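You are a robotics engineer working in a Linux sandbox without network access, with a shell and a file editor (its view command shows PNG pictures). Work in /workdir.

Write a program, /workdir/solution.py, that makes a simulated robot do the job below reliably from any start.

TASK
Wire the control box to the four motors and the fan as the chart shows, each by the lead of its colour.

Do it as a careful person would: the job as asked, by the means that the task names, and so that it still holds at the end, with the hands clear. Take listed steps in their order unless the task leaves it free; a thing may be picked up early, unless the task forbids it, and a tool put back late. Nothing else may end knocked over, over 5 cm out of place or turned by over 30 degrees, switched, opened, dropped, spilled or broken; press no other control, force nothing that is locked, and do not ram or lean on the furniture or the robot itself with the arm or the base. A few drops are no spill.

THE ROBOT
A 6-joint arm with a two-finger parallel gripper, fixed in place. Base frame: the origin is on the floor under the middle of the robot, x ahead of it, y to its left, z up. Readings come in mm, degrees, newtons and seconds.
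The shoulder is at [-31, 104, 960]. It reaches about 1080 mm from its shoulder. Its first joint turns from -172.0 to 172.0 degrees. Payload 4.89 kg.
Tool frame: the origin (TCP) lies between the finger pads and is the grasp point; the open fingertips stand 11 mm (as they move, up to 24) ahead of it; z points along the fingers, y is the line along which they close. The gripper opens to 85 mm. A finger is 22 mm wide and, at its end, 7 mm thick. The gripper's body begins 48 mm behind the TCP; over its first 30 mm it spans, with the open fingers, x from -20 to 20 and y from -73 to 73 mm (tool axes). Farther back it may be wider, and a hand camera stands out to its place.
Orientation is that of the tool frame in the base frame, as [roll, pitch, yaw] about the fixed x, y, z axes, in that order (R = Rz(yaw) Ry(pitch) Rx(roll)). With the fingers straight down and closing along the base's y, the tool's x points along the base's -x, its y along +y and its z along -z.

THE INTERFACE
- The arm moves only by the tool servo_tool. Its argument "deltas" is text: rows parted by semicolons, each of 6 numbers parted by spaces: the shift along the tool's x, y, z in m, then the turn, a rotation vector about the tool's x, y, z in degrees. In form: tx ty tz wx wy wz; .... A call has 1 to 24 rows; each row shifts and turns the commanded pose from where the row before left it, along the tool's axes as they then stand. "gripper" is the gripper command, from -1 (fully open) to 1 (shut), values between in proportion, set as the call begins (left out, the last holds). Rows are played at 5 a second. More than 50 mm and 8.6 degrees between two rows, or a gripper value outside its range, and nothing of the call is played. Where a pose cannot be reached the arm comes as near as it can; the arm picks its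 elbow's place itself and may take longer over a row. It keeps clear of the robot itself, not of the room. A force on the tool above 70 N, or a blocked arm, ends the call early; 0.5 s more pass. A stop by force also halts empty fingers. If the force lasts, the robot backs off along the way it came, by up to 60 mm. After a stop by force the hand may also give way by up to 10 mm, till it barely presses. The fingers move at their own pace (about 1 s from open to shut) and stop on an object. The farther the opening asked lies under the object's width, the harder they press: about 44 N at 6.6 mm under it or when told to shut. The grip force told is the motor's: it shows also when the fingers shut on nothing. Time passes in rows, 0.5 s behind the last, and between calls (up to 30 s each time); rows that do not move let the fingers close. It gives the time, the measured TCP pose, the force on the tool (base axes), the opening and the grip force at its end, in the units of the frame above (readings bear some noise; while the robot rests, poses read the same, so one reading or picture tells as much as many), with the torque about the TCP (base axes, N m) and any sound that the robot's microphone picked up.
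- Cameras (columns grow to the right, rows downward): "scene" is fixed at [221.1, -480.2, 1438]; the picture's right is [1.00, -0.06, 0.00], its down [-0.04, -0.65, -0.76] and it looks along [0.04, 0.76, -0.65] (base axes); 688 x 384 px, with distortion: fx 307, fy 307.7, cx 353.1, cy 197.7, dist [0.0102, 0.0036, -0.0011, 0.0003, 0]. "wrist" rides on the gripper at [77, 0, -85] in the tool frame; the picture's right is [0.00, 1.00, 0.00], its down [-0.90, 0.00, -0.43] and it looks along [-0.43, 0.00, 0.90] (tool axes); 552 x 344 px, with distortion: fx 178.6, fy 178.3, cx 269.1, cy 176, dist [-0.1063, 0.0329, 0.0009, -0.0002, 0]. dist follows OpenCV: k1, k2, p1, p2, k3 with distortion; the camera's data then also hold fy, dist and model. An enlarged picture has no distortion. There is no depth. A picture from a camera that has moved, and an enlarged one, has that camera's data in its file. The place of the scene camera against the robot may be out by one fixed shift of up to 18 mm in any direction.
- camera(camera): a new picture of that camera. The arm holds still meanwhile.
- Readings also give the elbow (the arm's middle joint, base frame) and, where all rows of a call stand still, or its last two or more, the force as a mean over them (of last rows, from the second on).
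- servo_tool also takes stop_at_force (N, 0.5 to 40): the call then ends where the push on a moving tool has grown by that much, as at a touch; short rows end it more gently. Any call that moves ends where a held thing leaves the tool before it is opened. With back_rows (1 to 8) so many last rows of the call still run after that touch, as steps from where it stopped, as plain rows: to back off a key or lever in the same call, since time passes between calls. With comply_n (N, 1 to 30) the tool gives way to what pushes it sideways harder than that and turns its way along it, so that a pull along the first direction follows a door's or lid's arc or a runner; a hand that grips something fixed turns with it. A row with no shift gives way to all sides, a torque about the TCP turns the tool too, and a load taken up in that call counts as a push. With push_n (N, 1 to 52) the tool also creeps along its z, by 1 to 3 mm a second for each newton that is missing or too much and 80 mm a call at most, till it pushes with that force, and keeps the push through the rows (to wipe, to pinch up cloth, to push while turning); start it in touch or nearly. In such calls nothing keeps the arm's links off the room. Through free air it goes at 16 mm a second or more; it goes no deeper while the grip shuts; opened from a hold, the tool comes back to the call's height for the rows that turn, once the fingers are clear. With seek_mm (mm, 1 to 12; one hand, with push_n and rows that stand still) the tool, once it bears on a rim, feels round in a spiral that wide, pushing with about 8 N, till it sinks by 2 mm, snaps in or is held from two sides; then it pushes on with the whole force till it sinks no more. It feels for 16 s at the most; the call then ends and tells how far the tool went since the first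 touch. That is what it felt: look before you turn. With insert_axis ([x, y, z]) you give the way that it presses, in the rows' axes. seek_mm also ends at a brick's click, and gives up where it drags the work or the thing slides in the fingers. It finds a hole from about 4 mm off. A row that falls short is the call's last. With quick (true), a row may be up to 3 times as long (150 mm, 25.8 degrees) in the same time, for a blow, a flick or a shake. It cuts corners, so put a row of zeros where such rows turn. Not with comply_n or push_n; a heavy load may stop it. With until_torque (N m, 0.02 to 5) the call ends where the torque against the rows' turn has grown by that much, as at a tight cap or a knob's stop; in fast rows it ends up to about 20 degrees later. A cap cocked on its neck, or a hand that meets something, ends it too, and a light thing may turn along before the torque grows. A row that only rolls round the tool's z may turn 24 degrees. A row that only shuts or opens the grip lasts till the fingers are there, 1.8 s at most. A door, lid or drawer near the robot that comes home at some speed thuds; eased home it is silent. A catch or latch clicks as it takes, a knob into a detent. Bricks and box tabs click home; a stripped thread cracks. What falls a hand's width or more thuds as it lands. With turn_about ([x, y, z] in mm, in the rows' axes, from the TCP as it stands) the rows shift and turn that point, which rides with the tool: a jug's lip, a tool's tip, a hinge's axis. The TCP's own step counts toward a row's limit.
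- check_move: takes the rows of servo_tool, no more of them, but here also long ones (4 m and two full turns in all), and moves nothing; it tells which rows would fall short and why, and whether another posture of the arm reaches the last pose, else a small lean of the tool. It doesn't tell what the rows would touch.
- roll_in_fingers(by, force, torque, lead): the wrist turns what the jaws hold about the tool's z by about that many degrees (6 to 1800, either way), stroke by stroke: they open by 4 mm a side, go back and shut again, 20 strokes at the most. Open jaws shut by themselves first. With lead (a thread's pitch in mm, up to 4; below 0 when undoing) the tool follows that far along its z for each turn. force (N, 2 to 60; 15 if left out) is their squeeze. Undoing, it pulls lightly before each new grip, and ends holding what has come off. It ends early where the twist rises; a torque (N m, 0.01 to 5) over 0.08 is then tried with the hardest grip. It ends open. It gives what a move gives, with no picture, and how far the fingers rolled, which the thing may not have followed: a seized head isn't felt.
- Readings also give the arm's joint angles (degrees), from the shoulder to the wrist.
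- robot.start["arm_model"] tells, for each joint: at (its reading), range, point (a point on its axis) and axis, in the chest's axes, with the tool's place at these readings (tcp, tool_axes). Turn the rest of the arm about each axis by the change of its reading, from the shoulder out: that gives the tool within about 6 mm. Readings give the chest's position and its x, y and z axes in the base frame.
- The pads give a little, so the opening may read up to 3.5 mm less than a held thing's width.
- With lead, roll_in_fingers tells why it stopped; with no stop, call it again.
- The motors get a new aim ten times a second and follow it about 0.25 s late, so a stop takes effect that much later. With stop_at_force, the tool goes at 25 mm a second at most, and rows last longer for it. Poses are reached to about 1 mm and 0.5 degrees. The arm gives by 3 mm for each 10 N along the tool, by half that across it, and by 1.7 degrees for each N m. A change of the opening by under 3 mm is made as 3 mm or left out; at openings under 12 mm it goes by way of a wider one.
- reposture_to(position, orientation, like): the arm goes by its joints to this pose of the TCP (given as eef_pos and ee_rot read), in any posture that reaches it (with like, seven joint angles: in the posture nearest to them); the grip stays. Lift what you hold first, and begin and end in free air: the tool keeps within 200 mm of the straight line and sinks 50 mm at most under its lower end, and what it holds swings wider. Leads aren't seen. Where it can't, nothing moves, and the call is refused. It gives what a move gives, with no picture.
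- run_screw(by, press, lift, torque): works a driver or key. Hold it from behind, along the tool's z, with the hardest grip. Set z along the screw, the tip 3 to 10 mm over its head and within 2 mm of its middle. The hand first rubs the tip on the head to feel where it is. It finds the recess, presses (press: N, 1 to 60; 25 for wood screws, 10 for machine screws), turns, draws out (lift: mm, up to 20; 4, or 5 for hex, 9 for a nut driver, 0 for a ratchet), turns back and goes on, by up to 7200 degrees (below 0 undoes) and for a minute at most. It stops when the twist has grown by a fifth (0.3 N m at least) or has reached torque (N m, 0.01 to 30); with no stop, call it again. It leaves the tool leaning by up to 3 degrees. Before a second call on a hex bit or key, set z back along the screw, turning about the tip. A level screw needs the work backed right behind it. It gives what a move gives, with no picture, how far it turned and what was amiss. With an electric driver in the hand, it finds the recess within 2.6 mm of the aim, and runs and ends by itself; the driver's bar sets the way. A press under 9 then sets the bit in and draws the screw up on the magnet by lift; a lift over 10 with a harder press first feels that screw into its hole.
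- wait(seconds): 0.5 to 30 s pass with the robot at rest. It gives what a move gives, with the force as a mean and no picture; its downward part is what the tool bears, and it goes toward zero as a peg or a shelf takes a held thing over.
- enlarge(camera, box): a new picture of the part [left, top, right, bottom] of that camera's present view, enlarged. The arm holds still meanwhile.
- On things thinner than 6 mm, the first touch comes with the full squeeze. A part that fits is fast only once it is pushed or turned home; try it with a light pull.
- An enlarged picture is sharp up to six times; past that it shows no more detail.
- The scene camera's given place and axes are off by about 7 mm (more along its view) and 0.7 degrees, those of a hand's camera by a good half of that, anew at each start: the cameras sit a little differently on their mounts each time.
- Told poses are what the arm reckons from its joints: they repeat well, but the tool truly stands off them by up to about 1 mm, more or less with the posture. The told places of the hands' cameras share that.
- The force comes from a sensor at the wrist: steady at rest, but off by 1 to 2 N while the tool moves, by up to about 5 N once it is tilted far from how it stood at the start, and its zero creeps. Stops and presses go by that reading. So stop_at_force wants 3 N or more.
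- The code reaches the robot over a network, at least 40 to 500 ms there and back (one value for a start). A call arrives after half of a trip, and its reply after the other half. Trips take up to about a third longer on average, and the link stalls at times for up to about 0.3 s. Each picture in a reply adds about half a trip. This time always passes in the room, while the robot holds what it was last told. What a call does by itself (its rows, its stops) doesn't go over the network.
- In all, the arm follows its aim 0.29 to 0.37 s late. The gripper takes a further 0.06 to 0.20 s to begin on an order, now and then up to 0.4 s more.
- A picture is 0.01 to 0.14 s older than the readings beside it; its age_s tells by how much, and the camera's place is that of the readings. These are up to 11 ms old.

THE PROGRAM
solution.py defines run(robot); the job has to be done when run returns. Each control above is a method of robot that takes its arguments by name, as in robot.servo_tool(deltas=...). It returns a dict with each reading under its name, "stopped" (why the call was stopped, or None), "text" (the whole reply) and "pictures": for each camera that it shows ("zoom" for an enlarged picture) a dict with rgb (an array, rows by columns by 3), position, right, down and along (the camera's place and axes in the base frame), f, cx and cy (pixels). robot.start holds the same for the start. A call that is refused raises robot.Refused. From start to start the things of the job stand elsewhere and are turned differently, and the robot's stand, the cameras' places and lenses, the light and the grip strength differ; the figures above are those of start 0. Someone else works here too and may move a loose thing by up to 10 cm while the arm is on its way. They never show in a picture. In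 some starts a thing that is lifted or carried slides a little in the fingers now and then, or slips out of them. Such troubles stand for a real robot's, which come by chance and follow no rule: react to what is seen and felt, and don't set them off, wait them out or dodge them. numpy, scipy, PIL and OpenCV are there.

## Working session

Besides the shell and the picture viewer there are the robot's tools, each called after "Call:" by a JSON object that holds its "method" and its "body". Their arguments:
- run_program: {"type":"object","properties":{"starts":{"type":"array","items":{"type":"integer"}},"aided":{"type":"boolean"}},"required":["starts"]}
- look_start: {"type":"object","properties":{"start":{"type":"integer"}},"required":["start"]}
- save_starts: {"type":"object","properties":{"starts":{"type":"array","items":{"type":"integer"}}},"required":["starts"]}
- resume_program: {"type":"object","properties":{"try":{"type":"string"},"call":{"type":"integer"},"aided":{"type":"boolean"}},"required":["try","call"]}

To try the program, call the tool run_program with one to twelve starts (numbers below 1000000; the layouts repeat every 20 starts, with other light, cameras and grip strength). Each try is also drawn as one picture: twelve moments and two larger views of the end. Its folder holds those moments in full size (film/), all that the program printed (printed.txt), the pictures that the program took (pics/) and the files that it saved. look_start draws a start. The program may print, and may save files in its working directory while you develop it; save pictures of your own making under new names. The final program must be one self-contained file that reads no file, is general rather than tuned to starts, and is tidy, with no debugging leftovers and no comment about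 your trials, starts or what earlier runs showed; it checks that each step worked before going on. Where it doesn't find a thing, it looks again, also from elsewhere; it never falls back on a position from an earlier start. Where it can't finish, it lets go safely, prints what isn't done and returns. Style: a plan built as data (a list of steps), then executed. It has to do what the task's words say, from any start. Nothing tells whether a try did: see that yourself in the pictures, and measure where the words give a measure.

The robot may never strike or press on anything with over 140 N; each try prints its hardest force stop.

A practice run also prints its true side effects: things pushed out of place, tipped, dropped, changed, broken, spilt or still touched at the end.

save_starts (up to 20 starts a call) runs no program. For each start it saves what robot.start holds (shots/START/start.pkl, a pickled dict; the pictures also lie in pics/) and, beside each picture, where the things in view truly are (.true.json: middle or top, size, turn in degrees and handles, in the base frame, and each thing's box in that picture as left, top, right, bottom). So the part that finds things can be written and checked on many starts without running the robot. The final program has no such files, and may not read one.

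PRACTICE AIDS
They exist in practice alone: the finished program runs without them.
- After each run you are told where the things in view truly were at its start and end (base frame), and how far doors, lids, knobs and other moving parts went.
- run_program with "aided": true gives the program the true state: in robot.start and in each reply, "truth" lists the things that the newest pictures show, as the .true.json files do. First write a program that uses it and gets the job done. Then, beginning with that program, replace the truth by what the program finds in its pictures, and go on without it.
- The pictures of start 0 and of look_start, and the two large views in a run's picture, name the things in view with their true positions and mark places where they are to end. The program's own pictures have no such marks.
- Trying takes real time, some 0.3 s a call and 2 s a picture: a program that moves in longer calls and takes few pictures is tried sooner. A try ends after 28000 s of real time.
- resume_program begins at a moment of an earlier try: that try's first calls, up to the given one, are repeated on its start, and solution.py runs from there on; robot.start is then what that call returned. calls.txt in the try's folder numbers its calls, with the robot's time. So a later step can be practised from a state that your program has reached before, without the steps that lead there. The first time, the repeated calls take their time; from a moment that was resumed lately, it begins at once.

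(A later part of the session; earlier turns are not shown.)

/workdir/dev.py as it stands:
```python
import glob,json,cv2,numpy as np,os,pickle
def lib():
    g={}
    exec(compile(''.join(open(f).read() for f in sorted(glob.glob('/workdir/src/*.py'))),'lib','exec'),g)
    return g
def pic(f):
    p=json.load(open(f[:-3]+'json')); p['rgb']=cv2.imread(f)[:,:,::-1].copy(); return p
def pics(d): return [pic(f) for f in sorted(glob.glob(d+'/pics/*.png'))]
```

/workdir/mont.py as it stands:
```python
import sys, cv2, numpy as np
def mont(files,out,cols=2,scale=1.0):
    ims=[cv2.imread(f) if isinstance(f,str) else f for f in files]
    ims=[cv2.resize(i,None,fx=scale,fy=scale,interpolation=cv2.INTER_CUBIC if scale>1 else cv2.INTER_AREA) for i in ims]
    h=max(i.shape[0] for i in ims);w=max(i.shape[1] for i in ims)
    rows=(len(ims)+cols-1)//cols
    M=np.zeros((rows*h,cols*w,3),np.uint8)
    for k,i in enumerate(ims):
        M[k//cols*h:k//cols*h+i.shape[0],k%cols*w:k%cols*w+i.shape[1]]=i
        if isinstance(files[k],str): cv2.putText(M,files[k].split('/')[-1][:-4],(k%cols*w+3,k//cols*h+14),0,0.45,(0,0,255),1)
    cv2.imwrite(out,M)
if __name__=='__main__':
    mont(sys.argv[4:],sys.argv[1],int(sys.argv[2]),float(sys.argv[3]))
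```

```bash
cd /workdir && ls && wc -l src/*.py && cat src/10_core.py src/20_row.py
```

```text
base.py
dbg.py
dbg1.py
dev.py
exp1.py
exp2.py
geo.py
mont.py
montage.py
pics
runs
shots
show.py
solution.py
spy.py
src
start0
t_ba.py
t_chart.py
t_clut.py
t_clut2.py
t_col.py
t_hand.py
t_loop.py
t_plan.py
t_plug.py
t_row.py
t_slide.py
v1.py
v2.py
v3.py
vp.py
  233 src/10_core.py
  242 src/20_row.py
   76 src/30_chart.py
  179 src/40_plugs.py
  135 src/50_room.py
  400 src/60_job.py
 1265 total
"""Wire the control box to the four motors and the fan, as the chart on the bench shows.

Lengths are in mm, angles in degrees and forces in N, all in the robot's base frame.
"""
import functools
import itertools
from dataclasses import dataclass, field

import cv2
import numpy as np
from scipy import ndimage
from scipy.optimize import least_squares, linear_sum_assignment
from scipy.spatial.transform import Rotation

UP = np.array([0.0, 0.0, 1.0])

# The hand.
FULL_OPENING = 85.0
CAMERA_IN_TOOL = np.array([77.0, 0.0, -85.0])

# The devices.
NAMES = ("X", "Y", "Z", "FEED", "FAN")
SOCKET_HEIGHT = 36.0        # of a socket's middle over the bench
RIM = (14.0, 8.6)           # width and height of the light line round a socket
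FACE_SCALE = 4.0            # pixels to the mm in straightened pictures of the fronts

# The leads. A plug's axes are (towards its metal tip, left, up).
COLOURS = ("red", "green", "blue", "yellow", "black")
BODY = np.array([13.0, 9.0, 8.0])       # half the size of a plug's body
ROUNDING = 1.5                          # of its edges
TIP = 9.0                               # length of its metal tip, and of the boot at its other end
CABLE_LENGTH = 375.0

# The grip on a plug.
LEAN = 10.0
HOLD = np.array([6.5, 0.0, -21.5])      # the plug's middle from the TCP, in the plug's axes
PLUG_OPENING = 25.0
GENTLE = 8.0                            # a move among the leads ends at this force


def note(*words):
    pass


class Trouble(Exception):
    """A step did not work out."""


# ---------------------------------------------------------------- geometry

def unit(v):
    return v / np.linalg.norm(v, axis=-1, keepdims=True)


def turn(rotvec):
    return Rotation.from_rotvec(rotvec, degrees=True).as_matrix()


def heading(yaw):
    """Axes (ahead, left, up) as columns, turned by yaw about the vertical."""
    return turn([0.0, 0.0, yaw])


def yaw_of(v):
    return float(np.degrees(np.arctan2(v[1], v[0])))


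def wrap(angle):
    return (angle + 180.0) % 360.0 - 180.0


def tool_axes(yaw, lean):
    """Fingers down, leaning ahead by `lean`, and closing across the direction `yaw`."""
    return heading(yaw) @ turn([0.0, -lean, 0.0]) @ np.diag([-1.0, 1.0, -1.0])


class View:
    """One picture with its camera model; `mount` corrects the camera's told place and axes."""

    def __init__(self, picture, mount=np.zeros(6)):
        self.picture = picture
        self.rgb = np.ascontiguousarray(picture["rgb"])
        told = np.array([picture["right"], picture["down"], picture["along"]], float)
        self.position = np.array(picture["position"], float) + mount[:3] @ told
        self.axes = turn(mount[3:]) @ told
        self.focal = np.array([picture["f"], picture.get("fy", picture["f"])], float)
        self.middle = np.array([picture["cx"], picture["cy"]], float)
        self.dist = np.array(picture.get("dist", np.zeros(5)), float)

    def project(self, points):
        c = (np.asarray(points, float) - self.position) @ self.axes.T
        depth = np.maximum(c[..., 2], 1e-3)
        x, y = np.clip(c[..., 0] / depth, -4, 4), np.clip(c[..., 1] / depth, -4, 4)
        if self.dist.any():
            k1, k2, p1, p2, k3 = self.dist
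            r2 = x * x + y * y
            gain = 1 + k1 * r2 + k2 * r2 ** 2 + k3 * r2 ** 3
            x, y = (x * gain + 2 * p1 * x * y + p2 * (r2 + 2 * x * x),
                    y * gain + p1 * (r2 + 2 * y * y) + 2 * p2 * x * y)
        return np.stack([x, y], -1) * self.focal + self.middle

    def shows(self, pixels, margin=0):
        height, width = self.rgb.shape[:2]
        return ((pixels[..., 0] >= margin) & (pixels[..., 0] <= width - 1 - margin)
                & (pixels[..., 1] >= margin) & (pixels[..., 1] <= height - 1 - margin))

    def sample(self, points, image=None):
        """The picture's colours (or the values of `image`) at points in space, and which of them it shows."""
        pixels = self.project(points)
        return pick(self.rgb if image is None else image, pixels), self.shows(pixels)


def pick(image, pixels):
    """Values of an image between its pixels."""
    at = pixels.reshape(len(pixels), -1, 2).astype(np.float32)
    values = cv2.remap(image.astype(np.float32), at[..., 0], at[..., 1], cv2.INTER_LINEAR,
                       borderMode=cv2.BORDER_REPLICATE)
    return values.reshape(pixels.shape[:-1] + image.shape[2:])


def plane_grid(origin, across, down, columns, rows):
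    """Points origin + column * across + row * down, as an image."""
    return (np.asarray(origin, float) + np.asarray(columns, float)[None, :, None] * across
            + np.asarray(rows, float)[:, None, None] * down)


# ---------------------------------------------------------------- the arm

class Hand:
    """Moves the tool along straight lines and keeps track of the commanded pose."""

    def __init__(self, robot):
        self.robot = robot
        self.reading = robot.start
        self.position, self.axes = self.measured()
        self.lens = robot.start["pictures"]["wrist"]
        self.mount = np.zeros(6)
        self.heard = ""

    def measured(self):
        return (np.array(self.reading["eef_pos"], float),
                Rotation.from_euler("xyz", self.reading["ee_rot"], degrees=True).as_matrix())

    @property
    def width(self):
        return float(self.reading["width"])

    @property
    def force(self):
        return np.array(self.reading.get("mean force", self.reading["wrist_force"]), float)

    def rows(self, way, step):
        """Rows through the waypoints (position, axes), each with the pose that it ends in."""
        position, axes, rows = self.position, self.axes, []
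        for goal, goal_axes in way:
            shift = np.asarray(goal, float) - position
            rotvec = Rotation.from_matrix(axes.T @ goal_axes).as_rotvec(degrees=True)
            count = int(max(np.linalg.norm(shift) / step, np.linalg.norm(rotvec) / 8.0)) + 1
            for _ in range(count):
                row = np.r_[axes.T @ shift / count / 1000.0, rotvec / count]
                position, axes = position + shift / count, axes @ turn(rotvec / count)
                rows.append((row, position, axes))
        return rows

    def move(self, way=(), step=45.0, rest=1, opening=None, **options):
        """Go through the waypoints, then rest for some rows. Returns why it stopped early, or None."""
        rows = self.rows(way, step)
        rows += [(np.zeros(6), *(rows[-1][1:] if rows else (self.position, self.axes)))] * rest
        if opening is not None:
            options["gripper"] = 1.0 - 2.0 * opening / FULL_OPENING
        self.heard = ""
        for first in range(0, len(rows), 24):
            part = rows[first:first + 24]
            self.reading = self.robot.servo_tool(deltas=self.as_text(part), **options)
            self.heard += " ".join(line for line in self.reading["text"].splitlines() if line.startswith("heard"))
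            if self.reading["stopped"]:
                self.position, self.axes = self.measured()
                return self.reading["stopped"]
            self.position, self.axes = part[-1][1:]
        return None

    @staticmethod
    def as_text(rows):
        return ";".join(" ".join(f"{v:.6f}" for v in row) for row, _, _ in rows)

    def shift(self, by, **options):
        return self.move([(self.position + by, self.axes)], **options)

    def follow_readings(self):
        """In free air the commanded pose lies within a rounding step of the measured one."""
        position, axes = self.measured()
        rotvec = Rotation.from_matrix(self.axes @ axes.T).as_rotvec(degrees=True)
        self.position = np.clip(self.position, position - 0.4, position + 0.4)
        self.axes = turn(np.clip(rotvec, -0.25, 0.25)) @ axes

    def settle(self, position, axes, **options):
        """Correct the aim until the tool stands at this pose."""
        for _ in range(3):
            self.follow_readings()
            at, at_axes = self.measured()
            if np.abs(at - position).max() < 0.65 and np.abs(at_axes - axes).max() < 0.01:
                break
            if self.move([(position, axes)], rest=2, **options):
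                break

    def put_camera(self, place, yaw, lean, **options):
        axes = tool_axes(yaw, lean)
        self.follow_readings()
        return self.move([(place - axes @ CAMERA_IN_TOOL, axes)], **options)

    def look(self, box=None):
        """A wrist picture: all of it, or the part `box` enlarged."""
        if box is None:
            return View(self.robot.camera(camera="wrist")["pictures"]["wrist"], self.mount)
        box = [int(round(v)) for v in box]
        return View(self.robot.enlarge(camera="wrist", box=box)["pictures"]["zoom"], self.mount)

    def wide_view(self):
        """The wrist camera's model at the present pose, without taking a picture."""
        start = self.robot.start
        start_axes = Rotation.from_euler("xyz", start["ee_rot"], degrees=True).as_matrix()
        position, axes = self.measured()
        moved = axes @ start_axes.T
        picture = {key: moved @ self.lens[key] for key in ("right", "down", "along")}
        picture["position"] = position + moved @ (np.array(self.lens["position"]) - start["eef_pos"])
        return View({**self.lens, **picture}, self.mount)

    def look_at(self, point, span):
        """An enlarged picture round a point, `span` pixels of the whole picture wide."""
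        height, width = self.lens["rgb"].shape[:2]
        half = np.array([span, span * height / width]) / 2
        middle = np.clip(self.wide_view().project(point), half, np.array([width, height]) - half)
        return self.look(np.r_[middle - half, middle + half])


# ---------------------------------------------------------------- the bench and the row of devices

def vividness(rgb):
    """How far each pixel is from grey: 0 for grey, towards 1 for a pure colour."""
    return np.ptp(rgb, axis=-1) / (rgb.max(axis=-1) + 20.0)


def find_leads(left, right):
    """The middle of the coloured leads, at the level of the bench: there two pictures of them agree."""
    best = (0.25, None)
    for z in np.arange(500.0, 900.0, 4.0):
        grid = plane_grid([0, 0, z], np.array([0, 1.0, 0]), np.array([1.0, 0, 0]),
                          np.arange(-600, 600, 4), np.arange(300, 1100, 4))
        (a, seen_a), (b, seen_b) = left.sample(grid), right.sample(grid)
        both = seen_a & seen_b
        a, b = (np.clip(vividness(v) - 0.3, 0, None)[:, None] * (v - v.mean(-1, keepdims=True)) for v in (a[both], b[both]))
        shared = np.maximum((a * b).sum(-1), 0)
        agreement = shared.sum() / np.sqrt((a * a).sum() * (b * b).sum() + 1e-9)
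        if agreement > best[0]:
            best = (agreement, np.sqrt(shared) @ grid[both] / np.sqrt(shared).sum() - 4 * UP)
    return best[1]


def find_row(views, leads):
    """The line behind the leads where the dark fronts of the devices meet the bench: (middle, yaw, half length)."""
    step, best = 2.0, (0.3, None)
    ahead, along = np.arange(-40, 300, step), np.arange(-700, 700, step)
    for yaw in np.arange(-15.0, 15.1, 1.0):
        axes = heading(yaw)
        grid = plane_grid(leads, axes[:, 1], axes[:, 0], along, ahead)
        edges = []
        for view in views:
            colours, seen = view.sample(grid)
            light = colours.max(-1)
            before = np.roll(ndimage.uniform_filter1d(light, 3, axis=0), 4, axis=0)
            behind = np.roll(ndimage.maximum_filter1d(light, 9, axis=0), -7, axis=0)
            edges.append(np.clip(3 * (0.85 - behind / (before + 5.0)), 0, 1) * seen)
        edge = ndimage.grey_opening(np.min(edges, axis=0), size=(1, 11))
        score = ndimage.uniform_filter(edge, (3, int(760 / step)), mode="constant") * (np.abs(along) < 300)
        i, j = np.unravel_index(np.argmax(score[10:-15]), score[10:-15].shape)
        span = along[(edge[i + 9:i + 12].max(0) > 0.3) & (np.abs(along - along[j]) < 480)]
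        if score[i + 10, j] > best[0]:
            best = (score[i + 10, j], (leads + axes @ [ahead[i + 10], (span.min() + span.max()) / 2, 0], yaw, np.ptp(span) / 2))
    note("row score", best[0])
    return best[1]


def rim_sides():
    """Filters for the four sides of a socket: a light line, darker within than without."""
    y, z = np.meshgrid(np.arange(-40, 41) / FACE_SCALE, np.arange(-28, 29) / FACE_SCALE)
    sides = []
    for outward, lengthwise, half, span in ((y, z, RIM[0] / 2, RIM[1] / 2), (z, y, RIM[1] / 2, RIM[0] / 2)):
        for sign in (1, -1):
            line, within, without = (np.exp(-0.5 * ((sign * outward - half - off) / 0.35) ** 2)
                                     * (np.abs(lengthwise) < span - 1.2) for off in (0.0, -1.2, 1.2))
            side = line / line.sum() - 0.6 * within / within.sum() - 0.4 * without / without.sum()
            sides.append(side.astype(np.float32))
    return sides


def peak_offset(before, at, after):
    """Where the parabola through three neighbouring values peaks, from the middle one."""
    return 0.5 * (before - after) / np.minimum(before - 2 * at + after, -1e-9)


def find_rims(view, middle, yaw, reach):
    """Points where empty sockets show on the upright plane through `middle`."""
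    left = heading(yaw)[:, 1]
    columns = np.arange(-reach, reach, 1 / FACE_SCALE)
    rows = np.arange(-20, 20, 1 / FACE_SCALE)
    colours, seen = view.sample(plane_grid(middle, left, UP, columns, rows))
    light = np.log(colours.mean(-1) + 20.0)
    sides = np.array([cv2.filter2D(light, -1, side) for side in rim_sides()])
    score = np.prod(np.maximum(sides, 1e-3), axis=0) ** 0.25
    peaks = (score == ndimage.maximum_filter(score, (121, 101))) & (sides.min(0) > 0.04) & (score > 0.08)
    found = []
    for i, j in zip(*np.nonzero(peaks[24:-24, 40:-40])):
        i, j = i + 24, j + 40
        if seen[i - 24:i + 25, j - 36:j + 37].all():
            across = columns[j] + peak_offset(*score[i, j - 1:j + 2]) / FACE_SCALE
            up = rows[i] + peak_offset(*score[i - 1:i + 2, j]) / FACE_SCALE
            found.append(middle + across * left + up * UP)
    return found


def adjust(pictures, mount, middle, yaw, reach):
    """Fit the sockets' places and the camera's mount to where the pictures show the sockets."""
    left = heading(yaw)[:, 1]
    sightings = []
    for index, picture in enumerate(pictures):
        view = View(picture, mount)
        sightings += [(point, index, view.project(point)) for point in find_rims(view, middle, yaw, reach)]
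    sightings.sort(key=lambda s: s[0] @ left)
    gaps = np.nonzero(np.diff([s[0] @ left for s in sightings]) > 14.0)[0] + 1
    groups = [[sightings[k] for k in part] for part in np.split(np.arange(len(sightings)), gaps)]
    groups = [g for g in groups if len({index for _, index, _ in g}) >= 2]
    if len(groups) < 4:
        raise Trouble("too few sockets in sight")

    def misses(x):
        views = [View(picture, x[:6]) for picture in pictures]
        places = x[6:].reshape(-1, 3)
        pixels = [views[index].project(place) - pixel for place, g in zip(places, groups) for _, index, pixel in g]
        return np.r_[np.ravel(pixels), x[:3] / 20.0, x[3:6]]

    guess = np.r_[mount, np.ravel([np.median([s[0] for s in g], axis=0) for g in groups])]
    fit = least_squares(misses, least_squares(misses, guess, loss="soft_l1").x, loss="cauchy", f_scale=0.7)
    return fit.x[:6], fit.x[6:].reshape(-1, 3)


def line_of(places):
    """Middle and facing of the line through the sockets."""
    slope = np.polyfit(places[:, 1], places[:, 0], 1)[0]
    middle = places.mean(0)
    yaw = -float(np.degrees(np.arctan(slope)))
    left = heading(yaw)[:, 1]
    along = (places - middle) @ left
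    return middle + left * (along.min() + along.max()) / 2, yaw


# ---------------------------------------------------------------- reading

def word_shape(ink):
    """The first word in a patch of ink (0 to 1), at a standard size, and the log of its aspect."""
    rows = np.nonzero((ink > 0.5).any(1))[0]
    columns = np.nonzero((ink > 0.5).any(0))[0]
    if len(rows) < 4 or len(columns) < 3:
        return None
    height = rows[-1] - rows[0] + 1
    spaces = np.nonzero(np.diff(columns) > 0.36 * height)[0]
    last = columns[spaces[0]] if len(spaces) else columns[-1]
    shape = cv2.resize(ink[rows[0]:rows[-1] + 1, columns[0]:last + 1].astype(np.float32), (48, 24),
                       interpolation=cv2.INTER_AREA)
    shape = cv2.GaussianBlur(shape, (0, 0), 1.2)
    return unit((shape - shape.mean()).ravel()), np.log((last - columns[0] + 1) / height)


def likeness(ink):
    """How much the first word in a patch of ink looks like each of NAMES."""
    seen = word_shape(ink)
    if seen is None:
        return np.zeros(len(NAMES))
    scores = []
    for name in NAMES:
        canvas = np.zeros((140, 460), np.uint8)
        cv2.putText(canvas, name, (20, 115), cv2.FONT_HERSHEY_SIMPLEX, 4.0, 255, 17)
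        shape, aspect = word_shape(canvas / 255.0)
        scores.append(seen[0] @ shape - max(abs(seen[1] - aspect) - 0.25, 0.0))
    return np.array(scores)


def light_ink(grey):
    """Light lettering on a darker ground, as values from 0 to 1."""
    ground, top = np.percentile(grey, 25), np.percentile(grey, 99)
    return np.clip((grey - ground) / max(top - ground, 25.0), 0, 1)


def label_likeness(views, socket, yaw):
    """How much the label over a socket looks like each of NAMES, in the pictures that show it best."""
    grid = plane_grid(socket, -heading(yaw)[:, 1], -UP, np.arange(-20, 20, 0.25), np.arange(-27.5, -12.5, 0.25))
    scores = [likeness(light_ink(colours.mean(-1)))
              for colours, seen in (view.sample(grid) for view in views) if seen.all()]
    return np.mean(sorted(scores, key=np.max)[-2:], axis=0) if scores else np.zeros(len(NAMES))


def name_each(scores):
    """Give each of five labels its own name; one of them may follow from the other four."""
    scores = np.clip(scores, 0, None)
    rows, columns = linear_sum_assignment(-scores)
    if np.sort(scores[rows, columns])[1] < 0.45:
        raise Trouble("the labels can't be read")
    return [NAMES[c] for c in columns]


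@dataclass
class Rig:
    """The row of devices: sockets are keyed ("box" or "load", name)."""
    middle: np.ndarray
    yaw: float
    sockets: dict
    tone: np.ndarray = field(default_factory=lambda: np.full(3, 160.0))     # the bench's colour

    @property
    def axes(self):
        return heading(self.yaw)

    @property
    def bench(self):
        return self.middle[2] - SOCKET_HEIGHT

    def local(self, points):
        """(ahead of the fronts, to the left of the row's middle, over the bench)."""
        return (np.asarray(points) - self.middle) @ self.axes + SOCKET_HEIGHT * UP

    def world(self, ahead, left, height):
        return self.middle + self.axes @ [ahead, left, height - SOCKET_HEIGHT]


def locate_row(hand):
    """Find the row roughly, from high up; if it doesn't show, look from elsewhere."""
    for x, y, z in ((430, 0, 1180), (350, 0, 1250), (480, 200, 1150), (480, -200, 1150)):
        views = []
        for side in (120, -120):
            hand.put_camera(np.array([x, y + side, z], float), 0.0, 20.0, opening=FULL_OPENING)
            views.append(hand.look())
        leads = find_leads(*views)
        row = None if leads is None else find_row(views, leads)
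        if row is not None:
            yield row


def survey_row(hand, foot, yaw, half):
    """Look at the sockets from many sides: this gives their places, their names and the camera's mount."""
    middle, pictures = foot + SOCKET_HEIGHT * UP, []
    stations = [(along, 0, 35, 170, 125) for along in np.linspace(45 - half, half - 45, 7)]
    stations += [(50, -30, 35, 170, 125), (50, 0, 5, 120, 155), (50, 30, 35, 170, 125), (50, 0, 55, 200, 95)]
    for along, swing, lean, back, up in stations:
        aim = middle + heading(yaw)[:, 1] * along
        hand.put_camera(aim + heading(yaw + swing) @ [-back, 0, up], yaw + swing, lean, rest=2)
        pictures.append(hand.look_at(aim, 220).picture)
    mount = np.zeros(6)
    for _ in range(2):
        mount, places = adjust(pictures, mount, middle, yaw, half + 30)
        middle, yaw = line_of(places)
    if len(places) != 2 * len(NAMES):
        raise Trouble(f"{len(places)} sockets in sight")
    along = (places - middle) @ heading(yaw)[:, 1]
    count = len(NAMES)
    first = int(np.argmin(along[count - 1:] - along[:1 - count]))
    on_box = np.isin(np.arange(len(places)), np.arange(first, first + count))
    views = [View(picture, mount) for picture in pictures]
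    sockets = {}
    for side, group in (("box", places[on_box]), ("load", places[~on_box])):
        names = name_each([label_likeness(views, place, yaw) for place in group])
        sockets.update({(side, name): place for name, place in zip(names, group)})
    hand.mount = mount
    rig = Rig(middle, yaw, sockets)
    before = plane_grid(rig.world(0, 0, 0), rig.axes[:, 1], rig.axes[:, 0], np.arange(-half, half, 4), np.arange(-70, -30, 4))
    rig.tone = np.median(np.vstack([colours[seen] for colours, seen in (view.sample(before) for view in views)]), axis=0)
    return rig
```

```bash
cd /workdir && cat src/30_chart.py src/40_plugs.py
```

```text
# ---------------------------------------------------------------- the chart

def purity(rgb):
    """How purely red, green, blue and yellow each pixel is."""
    r, g, b = np.moveaxis(rgb, -1, 0)
    excess = [r - np.maximum(g, b), g - np.maximum(r, b), b - np.maximum(r, g), np.minimum(r, g) - b]
    return np.stack(excess, -1) / (rgb.max(-1, keepdims=True) + 0.08)


def chart_lines(view, rig):
    """The left and right ends of the chart's four bright lines, on an upright plane behind the devices."""
    grid = plane_grid(rig.world(240, 0, 0), -rig.axes[:, 1], -UP, np.arange(-450.0, 450.0), np.arange(-300.0, 0.0))
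    colours, seen = view.sample(grid)
    lines = []
    for pure in np.moveaxis(purity(colours / rig.tone), -1, 0):
        patches, _ = ndimage.label((pure > 0.2) & seen, np.ones((3, 3)))
        found = [(across.stop - across.start, k + 1) for k, (down, across) in enumerate(ndimage.find_objects(patches))
                 if across.stop - across.start > max(80, 3.5 * (down.stop - down.start))]
        if not found:
            return None
        rows, columns = np.nonzero(patches == max(found)[1])
        slope = np.polyfit(columns, rows, 1)
        lines.append([grid[int(round(np.polyval(slope, end))), end] for end in (columns.min(), columns.max())])
    return np.array(lines)


def chart_rows(view, rig, lines):
    """For each of COLOURS, how much the labels at the two ends of its line look like each of NAMES."""
    heights = lines[:, :, 2].mean(1)
    rows = np.round((heights.max() - heights) / np.diff(np.sort(heights)).min())
    if rows.max() >= len(COLOURS):
        return None
    on_chart = np.array([(end, row) for row in rows for end in (0.0, 1.0)])
    to_picture, _ = cv2.findHomography(on_chart, view.project(lines).reshape(-1, 2))

    def patch(row, start, stop, half_height):
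        at = np.stack(np.meshgrid(np.arange(start, stop, 1 / 400), row + np.arange(-half_height, half_height, 1 / 105)), -1)
        return pick(view.rgb, cv2.perspectiveTransform(at, to_picture)).mean(-1)

    def line_darkness(row):
        return np.min(np.ptp(patch(row, 0.15, 0.85, 0.2), axis=0))

    def label(row, start, stop):
        ink = light_ink(patch(row, start, stop, 0.42))
        parts, _ = ndimage.label(ink > 0.5)
        rim = np.r_[parts[0], parts[-1], parts[:, 0], parts[:, -1]]
        letters = (np.bincount(parts.ravel())[parts] > 80) & (parts > 0) & ~np.isin(parts, rim)
        return likeness(ink * ndimage.binary_dilation(letters, iterations=2))

    black = max((row for row in np.arange(rows.max() - len(COLOURS) + 1, len(COLOURS)) if row not in rows),
                key=line_darkness)
    return np.array([[label(row, -0.52, -0.01), label(row, 1.0, 1.72)] for row in [*rows, black]])


def read_chart(hand, rig):
    """For each colour of lead, the socket on the box and the socket of the load that it joins."""
    scores, left = [], 0.0
    for back, side, height, lean in ((-200, 0, 380, 42), (-150, 0, 400, 35), (-200, 120, 380, 42), (-200, -120, 380, 42)):
        hand.put_camera(rig.world(back, left + side, height), rig.yaw, lean, rest=2)
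        lines = chart_lines(hand.look_at(rig.world(240, left, 140), 330), rig)
        if lines is None:
            continue
        left = rig.local(lines)[..., 1].mean()
        view = hand.look_at(lines.mean((0, 1)), 170)
        lines = chart_lines(view, rig)
        rows = None if lines is None else chart_rows(view, rig, lines)
        scores += [] if rows is None else [rows]
        if len(scores) >= 2:
            try:
                on_box, on_load = (name_each(end) for end in np.moveaxis(np.max(scores, axis=0), 1, 0))
            except Trouble:
                continue
            return {colour: [("box", a), ("load", b)] for colour, a, b in zip(COLOURS, on_box, on_load)}
    raise Trouble("the chart can't be read")


# ---------------------------------------------------------------- seeing the leads

class Sight:
    """A view of the bench with a map for each of COLOURS, above 0 where a lead of that colour shows."""

    def __init__(self, view, rig):
        self.view = view
        self.light = cv2.GaussianBlur((view.rgb / rig.tone).astype(np.float32), (0, 0), 0.7)
        pure = purity(self.light)
        red, blue = self.light[..., 0], self.light[..., 2]
        ground = ndimage.grey_closing(red, size=int(45 * view.focal[0] / (view.position[2] - rig.bench)))
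        shade = (red - np.clip(1.5 * (blue - red), 0, 0.12 * ground)) / (ground + 1e-3)
        black = np.minimum(0.46 - shade, 2 * (0.22 - pure.max(-1)))
        self.maps = dict(zip(COLOURS, [*np.moveaxis(pure - 0.2, -1, 0), black]))

    def cover(self, colour, points):
        """From 0 to 1: how surely the picture shows this colour at the points."""
        values, seen = self.view.sample(points, self.maps[colour])
        return np.clip(0.5 + values / 0.12, 0, 1) * seen


@dataclass
class Plug:
    centre: np.ndarray
    axes: np.ndarray

    @property
    def yaw(self):
        return yaw_of(self.axes[:, 0])

    def local(self, points):
        return (points - self.centre) @ self.axes

    def moved(self, by):
        """Shifted along and turned about its own axes."""
        return Plug(self.centre + self.axes @ by[:3], self.axes @ turn(by[3:]))

    def hides(self, eye, points):
        """Whether the lines of sight from `eye` through the points meet the body."""
        start = self.local(eye)
        way = self.local(points) - start + 1e-6
        near, far = (-BODY - 1 - start) / way, (BODY + 1 - start) / way
        return np.minimum(near, far).max(-1) < np.maximum(near, far).min(-1)

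    def corners(self):
        return self.centre + np.array(list(itertools.product((-1, 1), repeat=3))) * (BODY - ROUNDING) @ self.axes.T


def spot_plugs(sights, rig, colour):
    """Places on the bench where a patch of this colour has about a plug's size, the likeliest first."""
    step, spots = 2.0, []
    left, ahead = np.arange(-700, 700, step), np.arange(-330, 40, step)
    grid = plane_grid(rig.world(0, 0, BODY[2]), rig.axes[:, 1], rig.axes[:, 0], left, ahead)
    for sight in sights:
        cover = sight.cover(colour, grid)
        near, round_about = (ndimage.gaussian_filter(cover, size / step) for size in (6.0, 25.0))
        score = near - 2 * np.maximum(round_about - 0.3, 0)
        peaks = (score == ndimage.maximum_filter(score, 11)) & (score > 0.45) & (ahead[:, None] < -10)
        peaks &= sight.view.shows(sight.view.project(grid), margin=12)
        spots += [(score[i, j], grid[i, j]) for i, j in zip(*np.nonzero(peaks))]
    places = []
    for _, place in sorted(spots, key=lambda spot: -spot[0]):
        if all(np.linalg.norm(place - other) > 16 for other in places):
            places.append(place)
    return places


def rough_plug(sights, colour, spot):
    """The plug near a spot, from the ground plan that all pictures allow at its foot, middle and top."""
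    span = np.arange(-40.0, 41.0)
    grid = plane_grid(spot, np.array([1.0, 0, 0]), np.array([0, 1.0, 0]), span, span)
    covers = np.array([sight.cover(colour, grid + rise * UP) for sight in sights for rise in (-5.0, 0.0, 6.0)])
    plan = np.clip(4 * covers.mean(0) - 3, 0, 1).astype(np.float32)
    offsets = (grid - spot)[20:-20, 20:-20]
    close = np.linalg.norm(grid - spot, axis=-1) < 14
    best = (0.0, None, None)
    for yaw in np.arange(0.0, 180.0, 4.0):
        outside = (np.abs(offsets @ heading(yaw)) - BODY)[..., :2].max(-1)
        body, ring = np.clip(0.5 - outside, 0, 1), (outside > 0.5) & (outside < 4)
        score = cv2.filter2D(plan, -1, (body / body.sum() - 0.5 * ring / ring.sum()).astype(np.float32)) * close
        if score.max() > best[0]:
            best = (score.max(), grid[np.unravel_index(np.argmax(score), score.shape)], yaw)
    score, centre, yaw = best
    if score < 0.45:
        return None

    def shine(yaw):
        axes = heading(yaw)
        end = plane_grid(centre + 2 * UP, axes[:, 0], axes[:, 1], BODY[0] + np.arange(2.0, TIP), np.arange(-2.0, 3.0))
        return sum(sight.view.sample(end, sight.light.min(-1))[0].mean() for sight in sights)

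    return Plug(centre, heading(max((yaw, yaw + 180.0), key=shine)))


def outline_marks(view, image, plug, reach, flanks):
    """Where `image` falls off most steeply across the plug's outline, within `reach` of it.

    The long edges count only with `flanks`.
    Each mark is: the corners that the edge joins, the share of the way, outward normal, pixel, weight.
    """
    corners = view.project(plug.corners())
    scale = view.focal[0] / np.linalg.norm(plug.centre - view.position)
    ring = cv2.convexHull(corners.astype(np.float32), returnPoints=False).ravel()
    steps = np.arange(-reach * scale - 2, reach * scale + 2, 0.5)
    marks = []
    for a, b in zip(ring, np.roll(ring, -1)):
        if a ^ b == 4 and not flanks:
            continue
        edge = corners[b] - corners[a]
        normal = unit(np.array([edge[1], -edge[0]]))
        normal *= np.sign(normal @ (corners[a] - corners.mean(0)))
        for share in np.linspace(0, 1, int(np.linalg.norm(edge) / scale / 1.5) + 2)[1:-1]:
            line = corners[a] + share * edge + (steps + ROUNDING * scale)[:, None] * normal
            fall = -ndimage.gaussian_filter1d(pick(image, line), 2.0, order=1, mode="nearest")
            k = int(np.argmax(fall[2:-2])) + 2
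            if fall[k] > 0.012 and fall[k] >= fall[k - 1:k + 2].max() and view.shows(line[k]):
                pixel = line[k] + normal * (0.5 * peak_offset(*fall[k - 1:k + 2]) - ROUNDING * scale)
                marks.append((a, b, share, normal / scale, pixel, min(fall[k] / 0.03, 1.0)))
    return marks


def fit_plug(maps, guess, leeway, reaches=(3.0, 2.0, 1.2), flanks=True):
    """Fit a plug to its outline in (view, image) pairs; also gives how many marks of each picture agree."""
    change, agreeing = np.zeros(6), 0.0
    for reach in reaches:
        marks = [(view, outline_marks(view, image, guess.moved(change), reach, flanks)) for view, image in maps]
        marks = [(view, [np.array(column) for column in zip(*found)]) for view, found in marks if found]
        if not marks:
            return guess, 0.0

        def misses(x):
            corners, parts = guess.moved(x).corners(), [x / np.array(leeway)]
            for view, (a, b, share, normal, pixel, weight) in marks:
                at = view.project(corners)
                parts.append(weight * ((at[a] + share[:, None] * (at[b] - at[a]) - pixel) * normal).sum(-1))
            return np.concatenate(parts)

        fit = least_squares(misses, change, loss="cauchy", f_scale=reach / 3)
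        change, agreeing = fit.x, np.sum(np.abs(fit.fun[6:]) < 0.6) / len(maps)
    return guess.moved(change), agreeing


def find_plug(sights, rig, colour, spot):
    """The plug near a spot, or None. One that lies about flat is taken as flat."""
    rough = rough_plug(sights, colour, spot)
    if rough is None:
        return None
    plug, agreeing = fit_plug([(s.view, s.maps[colour]) for s in sights], rough, (9, 9, 4, 8, 8, 30))
    if agreeing < 18:
        return None
    pitch = -np.degrees(np.arcsin(plug.axes[2, 0]))
    if abs(pitch) < 3.5 and plug.centre[2] < rig.bench + BODY[2] + 1.2:
        return Plug(np.r_[plug.centre[:2], rig.bench + BODY[2]], heading(plug.yaw))
    return Plug(plug.centre, heading(plug.yaw) @ turn([0.0, pitch, 0.0]))


def plug_in_fingers(sight, colour, guess):
    """Where the picture shows the held plug, or None, and how much of its top is covered by another lead."""
    if colour == "black":
        image = -0.3 * np.log(sight.light.mean(-1) + 0.03)
        other = purity(sight.light).max(-1) > 0.22
    else:
        image = sight.maps[colour]
        other = image < -0.1
    image = cv2.GaussianBlur(image.astype(np.float32), (0, 0), 1.0)
    plug, agreeing = fit_plug([(sight.view, 1.5 * image)], guess, (30, 3, 30, 0.1, 0.1, 0.1), (5.0, 2.0, 0.8), flanks=False)
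    top = plane_grid(plug.centre + BODY[2] * plug.axes[:, 2], *plug.axes.T[:2], np.arange(-10.0, 11.0), np.arange(-6.0, 7.0))
    return plug if agreeing >= 9 else None, sight.view.sample(top, other)[0].mean()


def socket_aside(view, rig, socket):
    """How far to the left of its known place the picture shows a socket's upright sides."""
    columns = np.arange(-15, 15.1, 1 / FACE_SCALE)
    colours, _ = view.sample(plane_grid(socket + UP, rig.axes[:, 1], UP, columns, np.arange(-28, 29) / FACE_SCALE))
    light = np.log(colours.mean(-1) + 20.0)
    score = np.min([cv2.filter2D(light, -1, side)[28] for side in rim_sides()[:2]], axis=0) * (np.abs(columns) < 3)
    return columns[np.argmax(score)] if score.max() > 0.08 else 0.0
```

```bash
cd /workdir && cat src/50_room.py; cat dbg.py; cat t_row.py; cat vp.py
```

```text
# ---------------------------------------------------------------- room for the fingers

@dataclass
class Grasp:
    """The fingers placed as for a plug that lies at `frame`."""
    frame: Plug
    opening: float = PLUG_OPENING

    @property
    def pose(self):
        return self.frame.centre - self.frame.axes @ HOLD, self.frame.axes @ tool_axes(0.0, LEAN)

    def possible(self, rig):
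        """Whether the wrist turns that far, and fingers, knuckles, body and camera stay off the devices."""
        side = self.opening / 2
        outline = np.array([(11, side + 8, 24), (11, side + 15, 12), (20, side + 13, -20), (14, side + 31, -27),
                            (14, 64, -63), (38, 42, -85)], float)
        points = np.vstack([outline * (x, y, 1) for x in (1, -1) for y in (1, -1)] + [[(105, 30, -70), (105, -30, -70)]])
        position, axes = self.pose
        ahead, left, height = rig.local(position + points @ axes.T).T
        loads = rig.local([place for (side, _), place in rig.sockets.items() if side == "load"])[:, 1]
        at_motor = (height < 128) & (np.abs(left[:, None] - loads).min(1) < 45)
        limit = np.select([height < 72, at_motor], [-1.5, 8.0], np.inf)
        return abs(wrap(self.frame.yaw - rig.yaw)) < 115 and bool((ahead < limit).all())


@dataclass
class Clutter:
    """Points round a plug that lie on raised cables, and on other plugs."""
    cables: np.ndarray
    plugs: np.ndarray

    @staticmethod
    def count(points, frame, back, front, side):
        ahead, left, _ = ((points - frame.centre) @ heading(frame.yaw)).T
        return np.count_nonzero((ahead > -back) & (ahead < front) & (np.abs(left) < side))

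    def between_fingers(self, grasp):
        return self.count(self.cables, grasp.frame, 18, 10, grasp.opening / 2 - 1)

    def at_fingers(self, grasp, margin=0.0):
        """What lies under the fingers or between them."""
        side = grasp.opening / 2 + margin
        return (self.count(self.cables, grasp.frame, 18 + margin, 10 + margin, side + 7.5)
                + 3 * self.count(self.plugs, grasp.frame, 15 + margin, 10 + margin, side + 15))

    def at_plug(self, plug, margin=0.0):
        """What would hinder taking a plug and lifting it."""
        length = BODY[0] + TIP + margin
        return self.at_fingers(Grasp(plug), margin) + self.count(self.cables, plug, length, length, BODY[1] + margin)

    def in_path(self, plug):
        """What the body of a plug would run into."""
        low = self.cables[self.cables[:, 2] < plug.centre[2] + BODY[2]]
        return sum(weight * self.count(points, plug, BODY[0] + 1, BODY[0] + TIP, BODY[1] + 1)
                   for weight, points in ((1, low), (3, self.plugs)))


def against_bench(rig, eye, points):
    """Whether the points show against the bench from `eye`, and not against the dark devices."""
    eye, points = rig.local(eye), rig.local(points)
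    return eye[0] + (points[:, 0] - eye[0]) * eye[2] / (eye[2] - points[:, 2]) < -4


def clutter_round(sights, rig, colour, plug, seated):
    """The clutter round a plug: where all pictures show the same colour of lead, and the seated plugs."""
    span, heights = np.arange(-84.0, 85.0, 2.0), np.arange(4.0, 66.0, 2.0)
    level = plane_grid(np.r_[plug.centre[:2], rig.bench], np.array([1.0, 0, 0]), np.array([0, 1.0, 0]), span, span)
    points = level + heights[:, None, None, None] * UP
    local = plug.local(points)
    body = (np.abs(local) < BODY + (TIP + 1, 2.5, 2.0)).all(-1)
    tail = (np.abs(local[..., 1]) < 7 + np.maximum(-20 - local[..., 0], 0) / 4) & (local[..., 0] < 0) & (local[..., 2] < 9)
    solid = np.zeros(points.shape[:-1], bool)
    for other in COLOURS:
        shown = np.min([sight.cover(other, points) for sight in sights], axis=0) > 0.8
        if other == colour:
            shown &= ~body & ~(tail & (local[..., 0] > -70))
            shown[shown] = np.sum([plug.hides(s.view.position, points[shown]) for s in sights], axis=0) < 2
        if other == "black":
            shown &= ~body & ~(tail & (local[..., 0] > -28))
            shown[shown] = np.all([against_bench(rig, s.view.position, points[shown]) for s in sights], axis=0)
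        solid |= shown
    standing = [plane_grid(rig.sockets[key], -rig.axes[:, 0], rig.axes[:, 1], np.arange(0, 36, 2), np.arange(-16, 17, 2))
                for key in seated]
    return Clutter(points[heights >= 10][solid[heights >= 10]],
                   np.vstack([level[solid[heights <= 12].all(0)], np.reshape(standing, (-1, 3))]))


def towing_grasp(rig, plug, clutter, tried):
    """The freest grasp on a plug, or else on the cable right behind it, away from those tried before.

    A cable may pass between fingers that shut on the body, as long as they don't land on it.
    """
    on_body = [(0.0, 0.0, PLUG_OPENING), (25.0, 0.0, 39.0), (-25.0, 0.0, 39.0)]
    on_body += [(0.0, side * wider / 2, PLUG_OPENING + wider) for wider in (8.0, 16.0) for side in (-1, 1)]
    on_cable = [(0.0, 0.0, 14.0), (30.0, 0.0, 24.0), (-30.0, 0.0, 24.0), (55.0, 0.0, 44.0), (-55.0, 0.0, 44.0)]
    costs = []
    for along, flip in itertools.product((0.0, 8.0, -8.0, 16.0, -16.0, -32.0, -42.0), (0.0, 180.0)):
        by_cable = along < -20
        for twist, aside, opening in on_cable if by_cable else on_body:
            centre = plug.centre + plug.axes @ [along, aside, 0]
            if by_cable:
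                centre[2] = rig.bench + BODY[2] - 2.5
            grasp = Grasp(Plug(centre, heading(plug.yaw + twist + flip)), opening)
            if grasp.possible(rig):
                cost = clutter.at_fingers(grasp) + (1.0 if by_cable else -0.75) * clutter.between_fingers(grasp)
                cost += 15 * by_cable + (abs(along) + abs(twist) + abs(aside)) / 4
                costs.append((cost + 60 * sum(np.linalg.norm(centre - place) < 7 for place in tried), grasp))
    if not costs:
        raise Trouble("the plug lies out of the fingers' reach")
    return min(costs, key=lambda option: option[0])[1]


def towing_goal(rig, plug, grasp, clutter):
    """Where to take the grasp so that the plug comes to lie in the open."""
    def towed(thing, shift, spin):
        return Plug(plug.centre + shift + heading(spin) @ (thing.centre - plug.centre), heading(spin) @ thing.axes)

    costs = []
    straighten = np.clip(wrap(rig.yaw - plug.yaw), -60, 60)
    for ahead, left, spin in itertools.product(range(-60, 41, 10), range(-50, 51, 10), (0.0, straighten)):
        shift, distance = rig.axes @ [ahead, left, 0], np.hypot(ahead, left)
        way = [(towed(plug, share * shift, share * spin), Grasp(towed(grasp.frame, share * shift, share * spin), grasp.opening))
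               for share in (0.33, 0.67, 1.0)]
        end, goal = way[-1]
        if distance < 20 or not -250 < rig.local(end.centre)[0] < -45 or not all(g.possible(rig) for _, g in way):
            continue
        cost = clutter.at_plug(end) + 0.3 * clutter.at_plug(end, 8.0) + 300 * (not Grasp(end).possible(rig))
        cost += sum(clutter.in_path(p) + 0.15 * clutter.at_fingers(g) for p, g in way)
        costs.append((cost + 0.3 * distance + 0.3 * max(ahead, 0) + 0.1 * abs(spin), goal))
    if not costs:
        raise Trouble("no room to move the plug to")
    return min(costs, key=lambda option: option[0])[1]


_log=open('log.txt','w')
np.set_printoptions(precision=1,suppress=True,linewidth=250)
_state={'calls':0,'pics':0}
def note(*w):
    print(f"[{_state['calls']},{_state['pics']}]",*w,file=_log,flush=True)
    if any(k in str(w[0]) for k in ('TROUBLE','FAILED','survey')): print(*w)
class _Count:
    def __init__(s,r): s._r=r; s.start=r.start; s.Refused=r.Refused
    def __getattr__(s,k):
        f=getattr(s._r,k)
        def g(**kw):
            _state['calls']+=1; r=f(**kw); _state['pics']+=len(r.get('pictures') or {})
            if 'thud' in r.get('text',''): note('  HEARD thud')
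            return r
        return g
_run=run
def run(robot):
    _run(_Count(robot))
_W=Wiring.__init__
def _init(s,hand,rig,chart):
    import pickle
    _W(s,hand,rig,chart); pickle.dump((hand.mount,rig.middle,rig.yaw,rig.sockets,rig.tone),open('rig.pkl','wb'))
Wiring.__init__=_init
from dev import *
import sys
G=lib(); globals().update(G); sc=[]
G['note']=lambda *w: sc.append(round(float(w[1]),2))
np.set_printoptions(precision=0,suppress=True)
for d in sorted(sum([glob.glob(f'runs/{a}*') for a in sys.argv[1:]],[])):
    P=sorted(glob.glob(d+'/pics/*wrist.png'),key=lambda f:int(f.split('/')[-1].split('_')[0]))[1:]
    W=[pic(f) for f in P]
    for a,b in list(zip(W[::2],W[1::2]))[:4]:
        v=[View(a),View(b)]; L=find_leads(*v); r=find_row(v,L) if L is not None else None
        print(d,L,r and (r[0],float(r[1]),float(r[2])),sc[-1:], pickle.load(open(glob.glob(d+'/*.pkl')[0],'rb'))[1] if glob.glob(d+'/*.pkl') else '')
import sys,glob,cv2,numpy as np
from mont import mont
d=sys.argv[1]; cols=int(sys.argv[2]); sc=float(sys.argv[3]); ims=[]
P=dict(enumerate(sorted([f for f in glob.glob(f'runs/{d}/pics/*.png') if 'scene' not in f],key=lambda f:int(f.split('/')[-1].split('_')[0]))))
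for a in sys.argv[4:]:
    if '-' in a: lo,hi=map(int,a.split('-')); ks=[k for k in sorted(P) if lo<=k<=hi]
    else: ks=[max(k for k in P if k<=int(a))]
    for k in ks:
        im=np.ascontiguousarray(cv2.imread(P[k])[::-1,::-1]); cv2.putText(im,str(k),(5,340),0,0.9,(0,0,255),2); ims.append(im)
mont(ims,'pics/v1.png',cols,sc)
```

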